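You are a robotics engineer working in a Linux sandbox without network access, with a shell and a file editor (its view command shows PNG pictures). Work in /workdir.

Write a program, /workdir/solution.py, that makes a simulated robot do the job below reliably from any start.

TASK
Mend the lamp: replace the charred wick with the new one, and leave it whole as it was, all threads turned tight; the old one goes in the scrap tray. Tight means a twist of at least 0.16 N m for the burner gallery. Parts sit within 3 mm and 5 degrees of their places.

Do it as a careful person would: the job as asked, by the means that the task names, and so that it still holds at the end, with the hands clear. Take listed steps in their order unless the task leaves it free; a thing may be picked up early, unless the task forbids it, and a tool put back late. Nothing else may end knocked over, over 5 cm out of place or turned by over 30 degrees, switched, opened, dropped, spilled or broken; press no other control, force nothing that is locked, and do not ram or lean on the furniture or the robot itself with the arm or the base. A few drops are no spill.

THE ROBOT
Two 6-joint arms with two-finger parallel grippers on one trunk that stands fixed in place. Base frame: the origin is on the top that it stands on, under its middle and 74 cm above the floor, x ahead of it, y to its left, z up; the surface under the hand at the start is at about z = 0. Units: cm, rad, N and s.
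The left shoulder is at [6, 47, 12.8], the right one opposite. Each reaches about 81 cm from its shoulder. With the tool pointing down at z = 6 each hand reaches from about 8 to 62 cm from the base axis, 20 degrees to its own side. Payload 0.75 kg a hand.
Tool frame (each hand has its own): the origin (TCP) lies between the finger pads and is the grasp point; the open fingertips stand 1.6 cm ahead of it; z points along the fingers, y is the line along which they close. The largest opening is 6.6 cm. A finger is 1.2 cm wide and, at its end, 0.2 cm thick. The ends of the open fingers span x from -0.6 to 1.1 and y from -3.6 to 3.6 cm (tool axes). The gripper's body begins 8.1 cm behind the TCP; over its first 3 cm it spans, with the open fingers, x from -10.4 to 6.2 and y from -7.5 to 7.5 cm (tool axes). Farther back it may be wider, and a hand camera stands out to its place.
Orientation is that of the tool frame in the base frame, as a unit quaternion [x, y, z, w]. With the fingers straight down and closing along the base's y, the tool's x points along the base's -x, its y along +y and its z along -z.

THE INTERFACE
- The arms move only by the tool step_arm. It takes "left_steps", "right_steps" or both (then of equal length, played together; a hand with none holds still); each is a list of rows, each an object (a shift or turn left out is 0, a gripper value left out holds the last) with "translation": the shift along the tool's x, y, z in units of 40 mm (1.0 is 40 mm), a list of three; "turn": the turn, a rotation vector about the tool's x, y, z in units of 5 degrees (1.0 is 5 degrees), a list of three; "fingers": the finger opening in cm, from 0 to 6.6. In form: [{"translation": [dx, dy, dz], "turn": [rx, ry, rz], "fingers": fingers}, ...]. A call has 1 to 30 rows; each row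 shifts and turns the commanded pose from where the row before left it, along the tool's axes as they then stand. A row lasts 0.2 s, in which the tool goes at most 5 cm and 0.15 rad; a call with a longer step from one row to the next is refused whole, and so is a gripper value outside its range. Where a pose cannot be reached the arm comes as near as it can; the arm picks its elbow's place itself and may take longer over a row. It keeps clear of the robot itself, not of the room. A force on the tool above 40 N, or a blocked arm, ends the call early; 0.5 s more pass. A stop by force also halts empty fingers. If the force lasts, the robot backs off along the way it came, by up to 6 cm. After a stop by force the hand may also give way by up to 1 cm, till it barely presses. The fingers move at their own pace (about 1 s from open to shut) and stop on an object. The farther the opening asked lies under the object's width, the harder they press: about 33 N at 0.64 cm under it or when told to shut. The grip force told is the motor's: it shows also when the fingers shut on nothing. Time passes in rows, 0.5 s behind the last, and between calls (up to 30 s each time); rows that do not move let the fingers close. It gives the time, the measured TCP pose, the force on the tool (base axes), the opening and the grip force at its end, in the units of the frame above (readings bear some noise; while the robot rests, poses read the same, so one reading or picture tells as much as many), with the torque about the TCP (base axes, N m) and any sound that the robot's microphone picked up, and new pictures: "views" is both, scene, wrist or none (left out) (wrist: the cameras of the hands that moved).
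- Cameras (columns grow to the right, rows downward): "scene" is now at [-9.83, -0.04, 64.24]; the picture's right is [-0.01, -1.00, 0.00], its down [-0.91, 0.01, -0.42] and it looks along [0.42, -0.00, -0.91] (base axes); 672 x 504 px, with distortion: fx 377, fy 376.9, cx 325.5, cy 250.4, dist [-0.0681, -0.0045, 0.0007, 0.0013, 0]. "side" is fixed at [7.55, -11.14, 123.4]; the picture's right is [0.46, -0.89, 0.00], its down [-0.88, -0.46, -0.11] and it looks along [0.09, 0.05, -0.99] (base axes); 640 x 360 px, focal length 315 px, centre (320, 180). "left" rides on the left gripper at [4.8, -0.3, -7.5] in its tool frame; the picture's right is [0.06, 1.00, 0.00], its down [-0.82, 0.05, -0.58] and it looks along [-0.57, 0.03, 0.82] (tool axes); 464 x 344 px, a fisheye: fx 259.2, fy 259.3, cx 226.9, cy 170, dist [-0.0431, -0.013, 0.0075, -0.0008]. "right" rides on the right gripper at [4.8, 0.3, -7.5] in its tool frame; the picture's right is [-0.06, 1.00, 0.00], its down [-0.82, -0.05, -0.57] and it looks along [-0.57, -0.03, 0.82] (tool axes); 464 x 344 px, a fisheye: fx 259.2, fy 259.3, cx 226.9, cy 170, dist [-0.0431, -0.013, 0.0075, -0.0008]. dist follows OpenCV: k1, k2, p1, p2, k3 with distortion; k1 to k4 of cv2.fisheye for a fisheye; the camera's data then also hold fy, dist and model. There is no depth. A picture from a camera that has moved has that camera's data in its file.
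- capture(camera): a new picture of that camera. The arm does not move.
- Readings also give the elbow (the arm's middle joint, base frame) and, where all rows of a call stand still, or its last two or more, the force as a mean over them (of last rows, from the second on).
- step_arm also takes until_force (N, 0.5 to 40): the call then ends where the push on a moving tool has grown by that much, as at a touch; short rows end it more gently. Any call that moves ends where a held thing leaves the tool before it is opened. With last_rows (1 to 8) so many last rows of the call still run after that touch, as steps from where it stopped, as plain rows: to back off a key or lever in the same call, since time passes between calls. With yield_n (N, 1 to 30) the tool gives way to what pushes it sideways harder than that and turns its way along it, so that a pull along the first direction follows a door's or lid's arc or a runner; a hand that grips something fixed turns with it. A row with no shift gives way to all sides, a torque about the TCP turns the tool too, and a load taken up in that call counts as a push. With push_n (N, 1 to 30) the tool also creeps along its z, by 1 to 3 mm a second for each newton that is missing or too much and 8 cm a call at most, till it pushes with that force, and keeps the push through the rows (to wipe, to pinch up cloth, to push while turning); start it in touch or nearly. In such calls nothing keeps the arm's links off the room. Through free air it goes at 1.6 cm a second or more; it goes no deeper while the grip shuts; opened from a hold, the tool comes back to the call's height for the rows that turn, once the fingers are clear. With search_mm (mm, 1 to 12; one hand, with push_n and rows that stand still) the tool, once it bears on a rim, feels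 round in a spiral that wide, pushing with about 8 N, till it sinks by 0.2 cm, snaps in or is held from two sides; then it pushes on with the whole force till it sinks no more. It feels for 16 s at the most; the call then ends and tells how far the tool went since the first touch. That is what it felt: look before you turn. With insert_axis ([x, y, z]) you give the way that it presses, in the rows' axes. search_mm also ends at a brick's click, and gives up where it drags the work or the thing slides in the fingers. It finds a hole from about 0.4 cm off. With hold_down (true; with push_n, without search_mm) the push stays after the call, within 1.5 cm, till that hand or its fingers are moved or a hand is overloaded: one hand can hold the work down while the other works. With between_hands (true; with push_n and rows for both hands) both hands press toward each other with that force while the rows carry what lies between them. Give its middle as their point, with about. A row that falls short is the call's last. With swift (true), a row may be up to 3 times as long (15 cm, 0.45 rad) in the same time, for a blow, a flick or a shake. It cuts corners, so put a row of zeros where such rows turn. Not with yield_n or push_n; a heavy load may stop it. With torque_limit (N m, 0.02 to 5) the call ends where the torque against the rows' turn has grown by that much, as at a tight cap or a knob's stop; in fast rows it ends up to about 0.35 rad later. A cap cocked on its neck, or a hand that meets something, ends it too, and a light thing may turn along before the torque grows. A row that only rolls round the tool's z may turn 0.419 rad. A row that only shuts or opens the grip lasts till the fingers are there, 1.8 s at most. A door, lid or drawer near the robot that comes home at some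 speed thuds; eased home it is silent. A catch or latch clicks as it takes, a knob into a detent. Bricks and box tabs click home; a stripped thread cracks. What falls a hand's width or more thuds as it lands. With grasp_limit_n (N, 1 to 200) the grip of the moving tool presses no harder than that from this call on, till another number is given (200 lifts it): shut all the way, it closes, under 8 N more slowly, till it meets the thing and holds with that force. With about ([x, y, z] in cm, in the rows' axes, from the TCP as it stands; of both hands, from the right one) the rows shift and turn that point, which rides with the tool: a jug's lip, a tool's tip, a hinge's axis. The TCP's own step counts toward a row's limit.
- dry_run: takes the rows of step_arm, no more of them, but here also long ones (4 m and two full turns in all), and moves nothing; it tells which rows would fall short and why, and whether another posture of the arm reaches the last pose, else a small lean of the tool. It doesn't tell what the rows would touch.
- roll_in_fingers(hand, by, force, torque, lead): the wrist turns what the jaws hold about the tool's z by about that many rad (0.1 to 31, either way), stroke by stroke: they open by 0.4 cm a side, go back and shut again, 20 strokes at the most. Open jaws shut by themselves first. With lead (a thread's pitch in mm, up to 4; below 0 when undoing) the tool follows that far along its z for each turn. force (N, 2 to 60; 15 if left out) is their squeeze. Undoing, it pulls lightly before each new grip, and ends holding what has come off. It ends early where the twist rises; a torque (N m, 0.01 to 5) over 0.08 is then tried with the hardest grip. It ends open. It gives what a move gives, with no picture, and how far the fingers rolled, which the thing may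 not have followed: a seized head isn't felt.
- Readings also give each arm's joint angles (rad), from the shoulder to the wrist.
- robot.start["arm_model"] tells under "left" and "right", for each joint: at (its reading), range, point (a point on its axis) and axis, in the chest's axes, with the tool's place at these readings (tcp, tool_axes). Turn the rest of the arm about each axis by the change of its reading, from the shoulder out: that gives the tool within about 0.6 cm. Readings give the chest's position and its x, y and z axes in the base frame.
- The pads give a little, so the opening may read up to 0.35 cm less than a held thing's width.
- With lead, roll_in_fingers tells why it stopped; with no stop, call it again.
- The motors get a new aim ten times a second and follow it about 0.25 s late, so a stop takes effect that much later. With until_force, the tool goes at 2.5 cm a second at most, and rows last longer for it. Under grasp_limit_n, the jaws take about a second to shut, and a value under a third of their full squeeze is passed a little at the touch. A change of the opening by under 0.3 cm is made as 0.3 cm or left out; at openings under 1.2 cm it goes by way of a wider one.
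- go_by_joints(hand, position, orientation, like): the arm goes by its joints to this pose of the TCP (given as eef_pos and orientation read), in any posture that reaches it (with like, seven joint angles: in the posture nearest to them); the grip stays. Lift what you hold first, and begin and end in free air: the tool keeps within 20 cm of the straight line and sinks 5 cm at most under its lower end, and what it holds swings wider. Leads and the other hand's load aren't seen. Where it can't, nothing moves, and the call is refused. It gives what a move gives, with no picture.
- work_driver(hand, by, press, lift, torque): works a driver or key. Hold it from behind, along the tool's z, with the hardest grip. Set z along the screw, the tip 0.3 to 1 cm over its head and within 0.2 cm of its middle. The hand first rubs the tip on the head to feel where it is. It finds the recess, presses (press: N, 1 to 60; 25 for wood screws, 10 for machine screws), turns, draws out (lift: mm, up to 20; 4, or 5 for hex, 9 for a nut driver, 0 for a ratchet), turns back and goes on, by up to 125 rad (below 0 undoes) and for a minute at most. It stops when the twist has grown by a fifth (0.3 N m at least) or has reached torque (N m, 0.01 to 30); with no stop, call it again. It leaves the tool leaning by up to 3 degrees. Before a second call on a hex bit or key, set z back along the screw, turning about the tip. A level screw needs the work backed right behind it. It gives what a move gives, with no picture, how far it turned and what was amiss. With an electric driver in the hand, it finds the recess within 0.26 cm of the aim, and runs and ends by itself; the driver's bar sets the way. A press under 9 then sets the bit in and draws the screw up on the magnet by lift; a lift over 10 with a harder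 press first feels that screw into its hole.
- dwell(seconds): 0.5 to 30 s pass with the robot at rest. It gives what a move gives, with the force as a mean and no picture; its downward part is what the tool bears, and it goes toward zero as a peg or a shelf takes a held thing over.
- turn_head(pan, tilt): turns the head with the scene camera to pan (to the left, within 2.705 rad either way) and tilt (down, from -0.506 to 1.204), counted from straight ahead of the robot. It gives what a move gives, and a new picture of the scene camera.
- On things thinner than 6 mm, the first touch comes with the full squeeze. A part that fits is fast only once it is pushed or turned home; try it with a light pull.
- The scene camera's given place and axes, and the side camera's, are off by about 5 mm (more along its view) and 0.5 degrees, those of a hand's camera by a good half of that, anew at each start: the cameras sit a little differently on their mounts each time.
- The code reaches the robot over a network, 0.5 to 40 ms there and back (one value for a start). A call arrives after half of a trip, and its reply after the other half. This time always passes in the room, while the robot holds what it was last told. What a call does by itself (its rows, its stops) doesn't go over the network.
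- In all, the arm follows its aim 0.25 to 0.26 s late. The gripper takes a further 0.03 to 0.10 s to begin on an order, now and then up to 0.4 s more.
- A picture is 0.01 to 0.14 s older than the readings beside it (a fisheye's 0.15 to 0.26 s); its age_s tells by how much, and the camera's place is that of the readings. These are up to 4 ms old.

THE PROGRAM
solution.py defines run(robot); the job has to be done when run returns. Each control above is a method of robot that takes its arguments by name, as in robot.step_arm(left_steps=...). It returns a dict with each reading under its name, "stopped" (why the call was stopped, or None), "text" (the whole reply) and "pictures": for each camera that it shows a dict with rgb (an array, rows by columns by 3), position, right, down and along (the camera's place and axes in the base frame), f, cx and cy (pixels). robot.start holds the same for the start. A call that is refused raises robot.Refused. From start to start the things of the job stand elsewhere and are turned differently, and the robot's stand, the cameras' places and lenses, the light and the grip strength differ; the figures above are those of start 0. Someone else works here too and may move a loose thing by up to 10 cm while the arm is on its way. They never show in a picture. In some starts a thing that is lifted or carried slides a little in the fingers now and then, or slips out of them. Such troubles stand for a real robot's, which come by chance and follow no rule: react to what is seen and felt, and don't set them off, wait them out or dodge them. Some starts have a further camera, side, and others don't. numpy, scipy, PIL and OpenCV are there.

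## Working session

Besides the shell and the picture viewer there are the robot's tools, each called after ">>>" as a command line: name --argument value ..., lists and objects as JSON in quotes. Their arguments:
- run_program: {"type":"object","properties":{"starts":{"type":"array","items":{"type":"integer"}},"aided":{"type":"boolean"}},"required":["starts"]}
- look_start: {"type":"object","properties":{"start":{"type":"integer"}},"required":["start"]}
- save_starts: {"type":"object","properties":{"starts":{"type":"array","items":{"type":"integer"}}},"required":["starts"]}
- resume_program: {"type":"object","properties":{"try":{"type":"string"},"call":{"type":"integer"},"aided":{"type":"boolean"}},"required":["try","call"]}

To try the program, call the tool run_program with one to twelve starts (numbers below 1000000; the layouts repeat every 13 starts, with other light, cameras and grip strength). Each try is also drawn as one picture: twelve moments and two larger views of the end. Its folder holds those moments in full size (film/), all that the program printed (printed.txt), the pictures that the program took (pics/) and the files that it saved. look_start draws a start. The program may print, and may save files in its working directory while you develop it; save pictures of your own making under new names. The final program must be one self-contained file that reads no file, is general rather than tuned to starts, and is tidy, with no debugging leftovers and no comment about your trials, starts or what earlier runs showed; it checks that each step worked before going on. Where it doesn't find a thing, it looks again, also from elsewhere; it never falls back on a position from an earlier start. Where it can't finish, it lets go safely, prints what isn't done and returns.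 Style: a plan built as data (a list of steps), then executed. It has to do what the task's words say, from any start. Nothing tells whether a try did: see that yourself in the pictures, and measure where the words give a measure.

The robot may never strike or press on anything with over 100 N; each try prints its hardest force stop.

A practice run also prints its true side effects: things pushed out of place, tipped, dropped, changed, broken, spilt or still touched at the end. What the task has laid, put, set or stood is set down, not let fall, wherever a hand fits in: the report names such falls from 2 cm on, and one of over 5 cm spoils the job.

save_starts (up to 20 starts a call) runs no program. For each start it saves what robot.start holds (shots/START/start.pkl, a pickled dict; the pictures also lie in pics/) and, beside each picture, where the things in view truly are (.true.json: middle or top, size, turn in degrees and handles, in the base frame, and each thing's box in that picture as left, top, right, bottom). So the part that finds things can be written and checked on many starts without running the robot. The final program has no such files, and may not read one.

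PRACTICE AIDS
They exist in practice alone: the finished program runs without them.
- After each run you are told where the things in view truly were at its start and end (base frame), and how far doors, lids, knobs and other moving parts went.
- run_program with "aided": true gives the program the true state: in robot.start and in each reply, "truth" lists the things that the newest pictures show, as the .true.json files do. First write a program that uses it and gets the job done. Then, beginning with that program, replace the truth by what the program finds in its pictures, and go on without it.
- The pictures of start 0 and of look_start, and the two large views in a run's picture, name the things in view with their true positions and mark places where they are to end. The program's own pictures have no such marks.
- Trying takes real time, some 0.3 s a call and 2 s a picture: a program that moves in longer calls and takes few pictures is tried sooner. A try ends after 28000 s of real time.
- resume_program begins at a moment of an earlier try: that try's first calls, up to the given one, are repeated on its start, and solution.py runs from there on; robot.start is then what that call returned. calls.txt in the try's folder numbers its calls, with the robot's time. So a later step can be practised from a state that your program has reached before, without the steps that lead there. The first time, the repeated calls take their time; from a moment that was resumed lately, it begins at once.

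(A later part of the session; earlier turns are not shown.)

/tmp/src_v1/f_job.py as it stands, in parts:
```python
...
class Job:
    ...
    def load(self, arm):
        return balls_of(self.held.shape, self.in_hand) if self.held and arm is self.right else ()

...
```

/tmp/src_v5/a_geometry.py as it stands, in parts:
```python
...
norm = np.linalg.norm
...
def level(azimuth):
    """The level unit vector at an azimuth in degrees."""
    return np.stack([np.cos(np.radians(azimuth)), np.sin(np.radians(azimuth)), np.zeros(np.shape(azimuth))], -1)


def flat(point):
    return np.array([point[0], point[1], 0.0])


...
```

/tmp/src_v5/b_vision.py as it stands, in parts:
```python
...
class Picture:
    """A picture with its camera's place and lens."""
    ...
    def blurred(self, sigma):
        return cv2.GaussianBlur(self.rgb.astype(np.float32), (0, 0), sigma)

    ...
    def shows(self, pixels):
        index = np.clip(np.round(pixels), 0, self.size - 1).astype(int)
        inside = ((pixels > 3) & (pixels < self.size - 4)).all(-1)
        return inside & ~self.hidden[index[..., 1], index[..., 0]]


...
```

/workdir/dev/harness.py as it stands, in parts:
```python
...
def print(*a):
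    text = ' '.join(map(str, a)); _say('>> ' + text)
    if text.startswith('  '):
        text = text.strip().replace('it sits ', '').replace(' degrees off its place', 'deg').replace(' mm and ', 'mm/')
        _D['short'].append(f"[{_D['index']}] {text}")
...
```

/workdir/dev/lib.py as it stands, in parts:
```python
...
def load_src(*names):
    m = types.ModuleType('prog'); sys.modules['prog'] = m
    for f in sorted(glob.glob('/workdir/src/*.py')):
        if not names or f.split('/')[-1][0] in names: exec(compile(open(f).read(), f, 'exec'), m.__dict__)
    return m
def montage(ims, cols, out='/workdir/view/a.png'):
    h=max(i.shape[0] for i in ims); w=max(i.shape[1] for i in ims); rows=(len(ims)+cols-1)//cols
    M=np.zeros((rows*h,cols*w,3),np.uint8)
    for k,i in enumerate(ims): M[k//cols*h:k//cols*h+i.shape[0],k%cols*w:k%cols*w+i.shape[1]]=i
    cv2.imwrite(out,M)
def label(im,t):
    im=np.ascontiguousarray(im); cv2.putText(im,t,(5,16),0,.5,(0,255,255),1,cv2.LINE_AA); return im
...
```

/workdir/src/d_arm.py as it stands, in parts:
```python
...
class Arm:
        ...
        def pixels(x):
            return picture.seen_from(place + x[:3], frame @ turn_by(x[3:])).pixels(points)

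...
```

View /workdir/view/a.png

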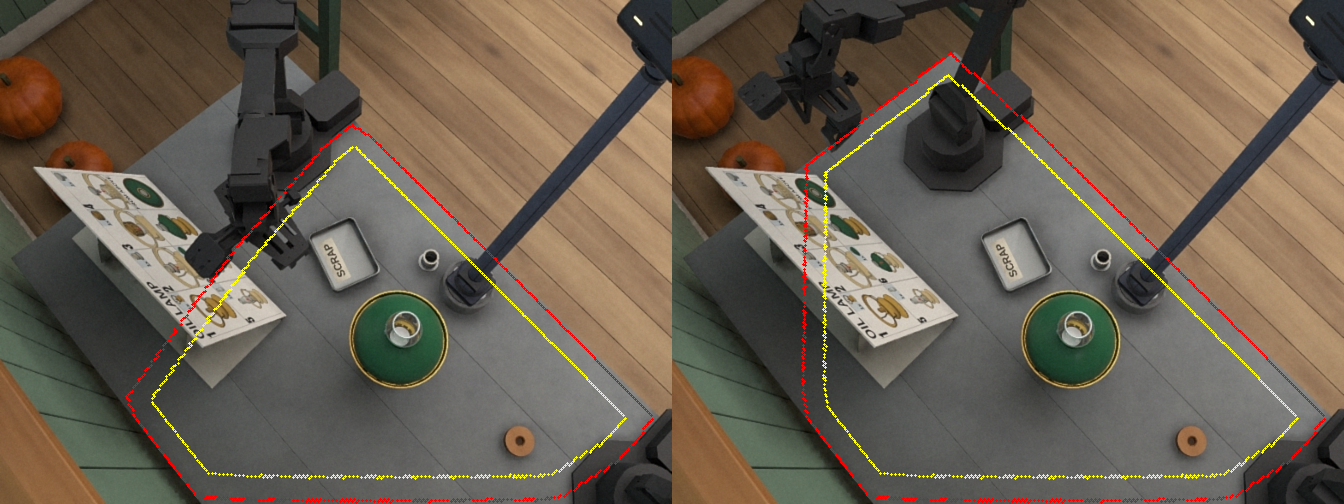

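```bash
cd /workdir; cat > dev/t21.py <<'EOF'
from lib import *
import os
P=load_src(); ims=[]
def truth(s):
    tr={}
    for c in ('scene','side','left','right'):
        f=f'/workdir/shots/{s}/pics/000_{c}.true.json'
        if os.path.exists(f): tr.update({t['name']:t for t in json.load(open(f))['things']})
    return tr
if __name__=='__main__':
  for s in [int(a) for a in sys.argv[1:]]:
    st=pickle.load(open(f'/workdir/shots/{s}/start.pkl','rb')); t=truth(s)['leaflet']; pic=P.Picture(st['pictures']['scene'])
    c=P.flat(t['centre']); a=P.level(t['yaw']); d=P.level(t['yaw']+90); front=c-9.65*d
    im=pic.rgb[...,::-1].copy()
    for h,dep in ((0,0),(26.5,13.2)):
        for al in np.linspace(-21,21,8): cv2.circle(im,tuple(pic.pixels(front+al*a+dep*d+h*P.UP).astype(int)),2,(0,0,255),-1)
    ims.append(label(cv2.resize(im,(448,336),interpolation=cv2.INTER_AREA),f'{s} {front[:2].round(1)} {t["yaw"]}')); print(s,front,t['yaw'],t['size'],pic.place)
  montage(ims,4)
EOF
cd dev && python t21.py 58 61 62 63 64 65 66 67 68 69 70 72 40 41 42 43
```

```text
58 [ 30.98 -40.14   0.  ] -71.0 [42.0, 19.3, 26.5] [-10.35  -0.99  63.9 ]
61 [ 30.9  -40.68   0.  ] -80.0 [42.0, 19.3, 26.5] [-15.01  -2.59 121.24]
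62 [ 27.77 -34.23   0.  ] -94.0 [42.0, 19.3, 26.5] [-10.6   -1.9   63.89]
63 [ 34.07 -37.33   0.  ] -94.0 [42.0, 19.3, 26.5] [-10.43  -2.98  64.36]
64 [ 27.92 -36.52   0.  ] -97.0 [42.0, 19.3, 26.5] [-9.78 -1.47 64.43]
65 [ 28.86 -37.09   0.  ] -102.0 [42.0, 19.3, 26.5] [-10.08  -3.5   64.89]
66 [ 35.56 -35.71   0.  ] -78.0 [42.0, 19.3, 26.5] [-9.4  -0.72 64.65]
67 [ 40.95 -39.63   0.  ] -91.0 [42.0, 19.3, 26.5] [-11.09  -2.95  63.88]
68 [ 30.26 -40.01   0.  ] -87.0 [42.0, 19.3, 26.5] [ 42.13   6.49 120.59]
69 [ 33.75 -36.     0.  ] -90.0 [42.0, 19.3, 26.5] [-9.9  -1.58 64.35]
70 [ 30.   -32.93   0.  ] -103.0 [42.0, 19.3, 26.5] [-10.03  -1.06  64.16]
72 [ 37.47 -37.61   0.  ] -81.0 [42.0, 19.3, 26.5] [-11.56 -31.13 119.12]
40 [ 35.56 -35.71   0.  ] -78.0 [42.0, 19.3, 26.5] [-10.48  -1.48  63.88]
41 [ 40.95 -39.63   0.  ] -91.0 [42.0, 19.3, 26.5] [-10.7   -2.62  64.03]
42 [ 30.26 -40.01   0.  ] -87.0 [42.0, 19.3, 26.5] [-9.82 -0.86 64.29]
43 [ 33.75 -36.     0.  ] -90.0 [42.0, 19.3, 26.5] [-8.96 -1.82 65.3 ]
```

View /workdir/view/a.png

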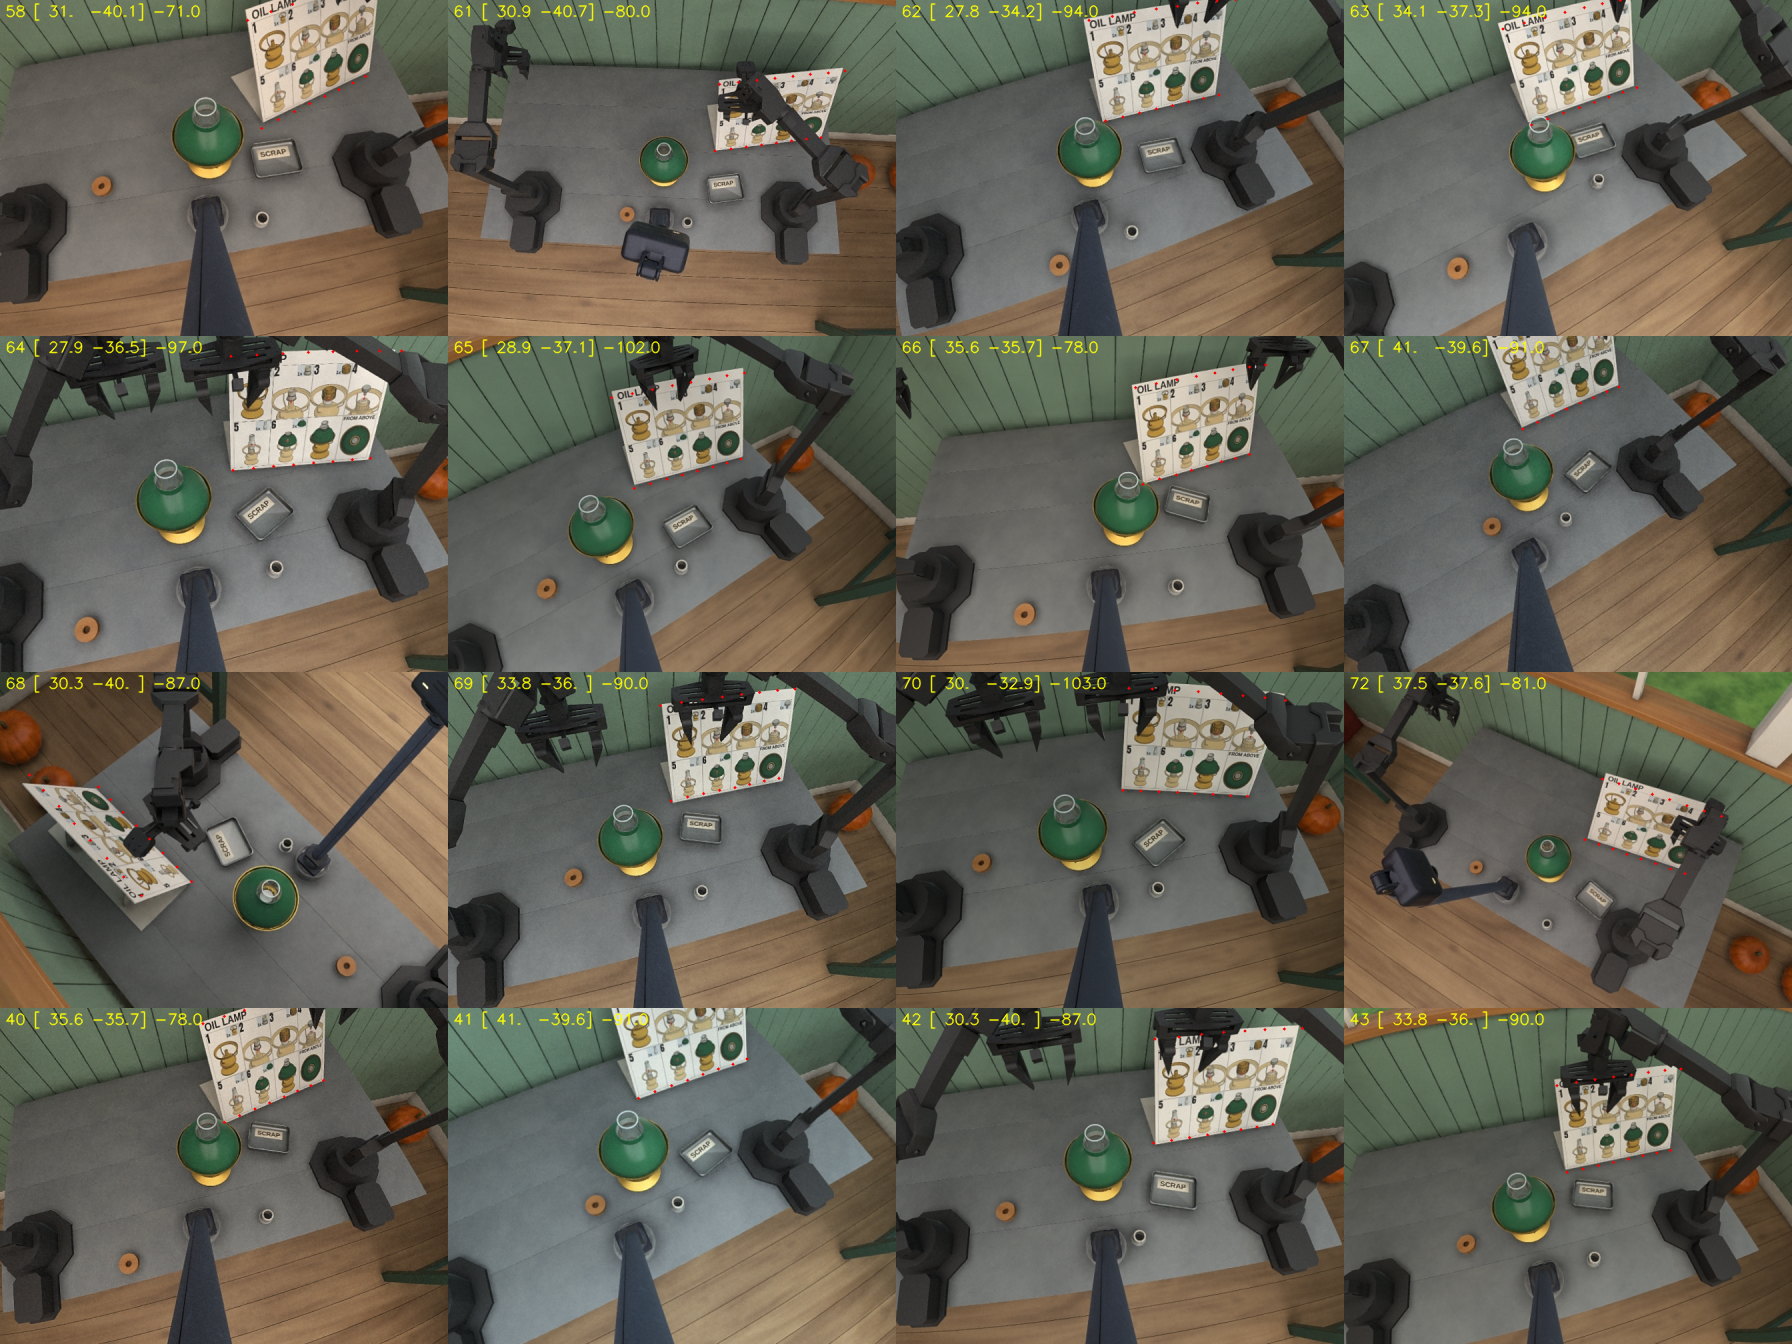

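```bash
cd /workdir; cat > dev/t22.py <<'EOF'
from t21 import *
import time
from numpy.linalg import norm
level,UP,combinations,disc_points=P.level,P.UP,P.combinations,P.disc_points
def find_sheet(picture, centre, radius, width=42, length=29.7, slope=63.3):
    light = cv2.morphologyEx(np.log(picture.blurred(0.8).min(2) + 20), cv2.MORPH_CLOSE, np.ones((9, 9), np.uint8))
    corners = np.array([(-width / 2, 0), (width / 2, 0), (width / 2, length), (-width / 2, length), (-width / 2, 0)])
    border = np.linspace(corners[:-1], corners[1:], 12)[1:-1].reshape(-1, 2)
    outward = np.tile([(0, -1), (1, 0), (0, 1), (-1, 0)], (10, 1))
    def scores_of(stands, gap):
        axes = np.stack([level(stands[:, 3]), np.cos(np.radians(slope)) * level(stands[:, 3] + 90) + np.sin(np.radians(slope)) * UP], 1)
        pixels = picture.pixels(stands[:, None, None, :3] + np.array([border - gap * outward, border + gap * outward]) @ axes[:, None])
        u, v = np.moveaxis(np.clip(np.round(pixels), 0, picture.size - 1).astype(int), -1, 0)
        values = light[v, u]
        return (np.clip((values[:, 0] - values[:, 1]) / 0.4, -1, 1) * picture.shows(pixels).all(1)).mean(1)
    stands = np.array([(*place, yaw) for place in disc_points(centre, radius, 2.5) for yaw in range(-150, -29, 6)])
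    scores = np.concatenate([scores_of(b, 2.0) for b in np.array_split(stands, 20)])
    for gap in (1.5, 1.0):
        best = stands[np.argsort(-scores)[:20]]
        stands = (best[:, None] + gap * combinations([-1,-.5,0,.5,1], [-1,-.5,0,.5,1], [0], [-2,-1,0,1,2])).reshape(-1, 4)
        scores = scores_of(stands, gap)
    b = stands[scores.argmax()]
    return scores.max(), b[:3], b[3]
if __name__=='__main__':
  for s in sorted(int(a) for a in os.listdir('/workdir/shots')):
    st=pickle.load(open(f'/workdir/shots/{s}/start.pkl','rb')); t=truth(s)['leaflet']; front=P.flat(t['centre'])-9.65*P.level(t['yaw']+90); out=f'{s:3d}'
    for cam in ('scene','side'):
        if cam not in st['pictures']: continue
        pic=P.Picture(st['pictures'][cam]); t0=time.time(); sc,pl,yaw=find_sheet(pic,P.WORK_AREA,55)
        out+=f" | {cam} z{pic.place[2]:4.0f} {sc:.2f} err {(pl-front)[:2].round(1)} {yaw-t['yaw']:.0f}"+(' BAD' if norm(pl-front)>3 else '')
    print(out)
  print(time.time()-t0)
EOF
cd dev && python t22.py
```

```text
  0 | scene z  64 0.84 err [0.1 0.6] -2 | side z 123 0.67 err [2.1 0.1] -3
  1 | scene z  65 0.90 err [0.2 0.5] 0 | side z 121 0.69 err [-0.3  1. ] 0
  2 | scene z  65 0.93 err [-0.2  0.6] -2 | side z 127 0.80 err [0.3 0.1] 1
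  3 | scene z  65 0.98 err [ 1.  -0.7] 3 | side z 125 0.64 err [ 2.7 -1.2] 0 BAD
  4 | scene z  64 0.80 err [ 0.  -0.5] 1 | side z 107 0.68 err [ 2.  -0.5] -4
  5 | scene z  64 0.71 err [-0.2 -1.1] 1 | side z 104 0.68 err [ 1.  -0.1] -2
  6 | scene z  64 0.85 err [0.3 0.1] -2 | side z  70 0.65 err [ 3.3 -1.4] -2 BAD
  7 | scene z 118 0.84 err [ 0.3 -0.1] 1 | side z  46 0.73 err [ 4.8 -3.1] -4 BAD
  8 | scene z  64 0.79 err [-1.1  1.1] -0 | side z 107 0.55 err [ 1.4 -3.6] 5 BAD
  9 | scene z  64 0.68 err [-0.1  1.2] -0 | side z 126 0.62 err [ 1.6 -0.6] 1
 10 | scene z  64 0.75 err [0.7 0.5] -0 | side z 117 0.82 err [ 0.2 -0.3] -1
 11 | scene z  65 0.91 err [1.2 0.1] -2 | side z 123 0.58 err [ 0.2 -0.7] -2
 12 | scene z  64 0.83 err [1.6 0. ] -2 | side z 106 0.57 err [ 1.8 -2. ] -0
 13 | scene z  64 0.75 err [ 0.1 -0.7] 0 | side z 121 0.69 err [ 2.1 -1.2] -2
 14 | scene z  65 0.89 err [1.2 0.2] -1 | side z 123 0.73 err [1.9 0.2] 0
 15 | scene z  65 0.97 err [-0.5 -0.1] 0 | side z 124 0.41 err [0.3 1.1] -3
 16 | scene z  65 0.84 err [ 1.7 -0.5] 1 | side z 123 0.72 err [-0.3  0. ] 2
 17 | scene z  64 0.84 err [ 0.2 -0.8] 2 | side z 108 0.71 err [ 1.8 -0.5] -2
 18 | scene z  64 0.76 err [0.3 1.2] -2 | side z 104 0.78 err [1.5 0.2] -4
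 19 | scene z  64 0.75 err [0.3 0.9] -3 | side z 125 0.67 err [2.  0.1] -2
 20 | scene z  65 0.84 err [ 2.  -0.6] -2 | side z 126 0.71 err [2.5 0.1] 0
 21 | scene z  65 0.65 err [ 1.9 -0.9] 3 | side z 142 0.72 err [0.9 0.9] -4
 22 | scene z  64 0.78 err [-0.9  1.4] 0 | side z 125 0.59 err [ 1.4 -0.3] -3
 23 | scene z  64 0.98 err [-1.3  0.7] 2 | side z 120 0.75 err [ 2. -1.] -0
 24 | scene z  64 0.85 err [ 0.7 -0.2] 0 | side z 123 0.50 err [0.7 0.3] -2
 25 | scene z  65 0.98 err [ 1.1 -1. ] -2 | side z 102 0.60 err [-0.7  0.8] -2
 26 | scene z  64 0.88 err [0.9 0.8] -0 | side z 122 0.67 err [ 2.1 -1.2] -4
 27 | scene z  64 0.90 err [-0.8 -0. ] 0 | side z 123 0.46 err [ 0.4 -0.8] 2
 28 | scene z  64 0.70 err [ 0.3 -0.1] 0 | side z 127 0.68 err [ 2.3 -2.1] 1 BAD
 29 | scene z  64 0.97 err [-0.5  0.8] 0 | side z 104 0.56 err [ 2.2 -1. ] -2
 30 | scene z  64 0.75 err [-0.8 -0.2] 2 | side z 122 0.61 err [1.2 1.5] -4
 31 | scene z  65 0.74 err [1.3 0.4] -2 | side z 140 0.65 err [-0.5  0.4] -2
 32 | scene z  64 0.62 err [-0.2 -0.6] -2 | side z 125 0.61 err [ 1.5 -0.4] 1
 40 | scene z  64 0.75 err [-0.3  0.2] 2 | side z  64 0.62 err [-1.3  0.5] 0
 41 | scene z  64 0.62 err [-1.   0.6] 0 | side z 127 0.58 err [ 2.3 -1.1] 0
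 42 | scene z  64 0.94 err [-0.3  0.5] 0 | side z 110 0.42 err [ 1.  -5.2] -5 BAD
 43 | scene z  65 0.88 err [ 1.  -0.2] 1 | side z 122 0.74 err [ 1. -2.] -0
 44 | scene z  64 0.93 err [ 1.  -0.3] 1 | side z 140 0.41 err [-40.   55.9] 13 BAD
 45 | scene z  64 0.77 err [-1.5  1.4] -0 | side z 124 0.63 err [1.8 0.1] -2
 46 | scene z  64 0.65 err [-1.5  1.6] 2 | side z 126 0.74 err [ 2.5 -0.9] -0
 47 | scene z  64 0.71 err [ 1.1 -0.4] 1 | side z 143 0.73 err [0.4 1.4] -2
 58 | scene z  64 0.72 err [ 1.5 -0.4] -2 | side z 150 0.60 err [ 3.  -0.6] -1 BAD
 61 | scene z 121 0.71 err [0.6 0.4] -0 | side z  45 0.82 err [-1.4  1.2] 0
 62 | scene z  64 0.90 err [-0.   1.7] 1 | side z 122 0.59 err [-0.3 -0. ] 1
 63 | scene z  64 0.90 err [1.4 0.8] -1 | side z 123 0.57 err [0.2 0.6] -2
 64 | scene z  64 0.75 err [-0.2  1.5] 0 | side z 107 0.72 err [ 2.1 -1. ] -3
 65 | scene z  65 0.96 err [ 1.1 -1.4] -0 | side z 123 0.66 err [-0.6 -1.2] 1
 66 | scene z  65 0.91 err [0.2 0.5] 0 | side z 118 0.72 err [-0.1  0.2] 0
 67 | scene z  64 0.65 err [ 0.3 -0.1] 0 | side z 125 0.67 err [ 1.3 -1.1] 4
 68 | scene z 121 0.73 err [ 2.2 -0.7] 0 | side z  66 0.98 err [ 1.2 -1.2] 0
 69 | scene z  64 0.85 err [-1.2 -0.8] 0 | side z 108 0.68 err [ 1.2 -0.5] -2
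 70 | scene z  64 0.65 err [ 0.8 -0.1] -2 | side z 103 0.54 err [ 0.3 -1.3] 0
 72 | scene z 119 0.67 err [ 2.  -0.9] 0 | side z  54 0.87 err [2.  2.1] 1
0.3470146656036377
```

```bash
cd /workdir; cat > dev/t23.py <<'EOF'
import t22
from t22 import *
import re, inspect
src=inspect.getsource(find_sheet).replace('(1.5, 1.0)','(1.5, 0.9, 0.5)'); exec(src)
S=[]
for s in sorted(int(a) for a in os.listdir('/workdir/shots'))[::2]:
    st=pickle.load(open(f'/workdir/shots/{s}/start.pkl','rb')); t=truth(s)['leaflet']; front=P.flat(t['centre'])-9.65*P.level(t['yaw']+90)
    for cam in ('scene','side'): S.append((cam,P.Picture(st['pictures'][cam]),front,t['yaw']))
for length,slope in ((29.7,63.3),(29.7,60),(30.5,60),(31,58),(32,56),(29.7,57),(28.5,63)):
    R={'scene':[],'side':[]}
    for cam,pic,front,yaw in S:
        sc,pl,y=find_sheet(pic,front,8,42,length,slope); d=pl-front; R[cam].append((sc,d@P.level(yaw),d@P.level(yaw+90),y-yaw))
    print(length,slope,*[f"{c} {np.median(R[c],0)} sd {np.std(R[c],0)}" for c in R])
EOF
cd dev && python t23.py
```

```text
29.7 63.3 scene [ 0.72 -0.17  0.83 -0.1 ] sd [0.08 0.48 0.8  0.72] side [ 0.61  0.24  1.45 -0.9 ] sd [0.07 0.76 0.91 1.26]
29.7 60 scene [ 0.78 -0.03  0.7  -0.8 ] sd [0.07 0.48 0.78 0.66] side [ 0.77  0.25  0.29 -0.3 ] sd [0.09 1.18 0.72 0.89]
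30.5 60 scene [ 0.8   0.05  0.4  -0.5 ] sd [0.08 0.48 0.78 0.79] side [ 0.81  0.25  0.   -0.4 ] sd [0.09 1.01 0.63 0.73]
31 58 scene [ 0.73  0.12  0.47 -0.9 ] sd [0.09 0.46 0.75 0.77] side [ 0.68  0.2  -0.57 -0.6 ] sd [0.1  1.16 0.87 1.06]
32 56 scene [ 0.65  0.05  0.35 -2.  ] sd [0.05 0.5  0.75 0.92] side [ 0.6  -0.18 -2.4  -0.5 ] sd [0.09 1.4  1.27 1.72]
29.7 57 scene [ 0.73  0.18  0.7  -1.7 ] sd [0.07 0.47 0.77 0.81] side [ 0.76  0.28 -0.22 -0.9 ] sd [0.1  1.69 0.92 1.02]
28.5 63 scene [ 0.74 -0.02  0.7   0.1 ] sd [0.08 0.44 0.77 0.68] side [ 0.58 -0.    1.61 -0.4 ] sd [0.07 0.96 1.36 3.22]
```

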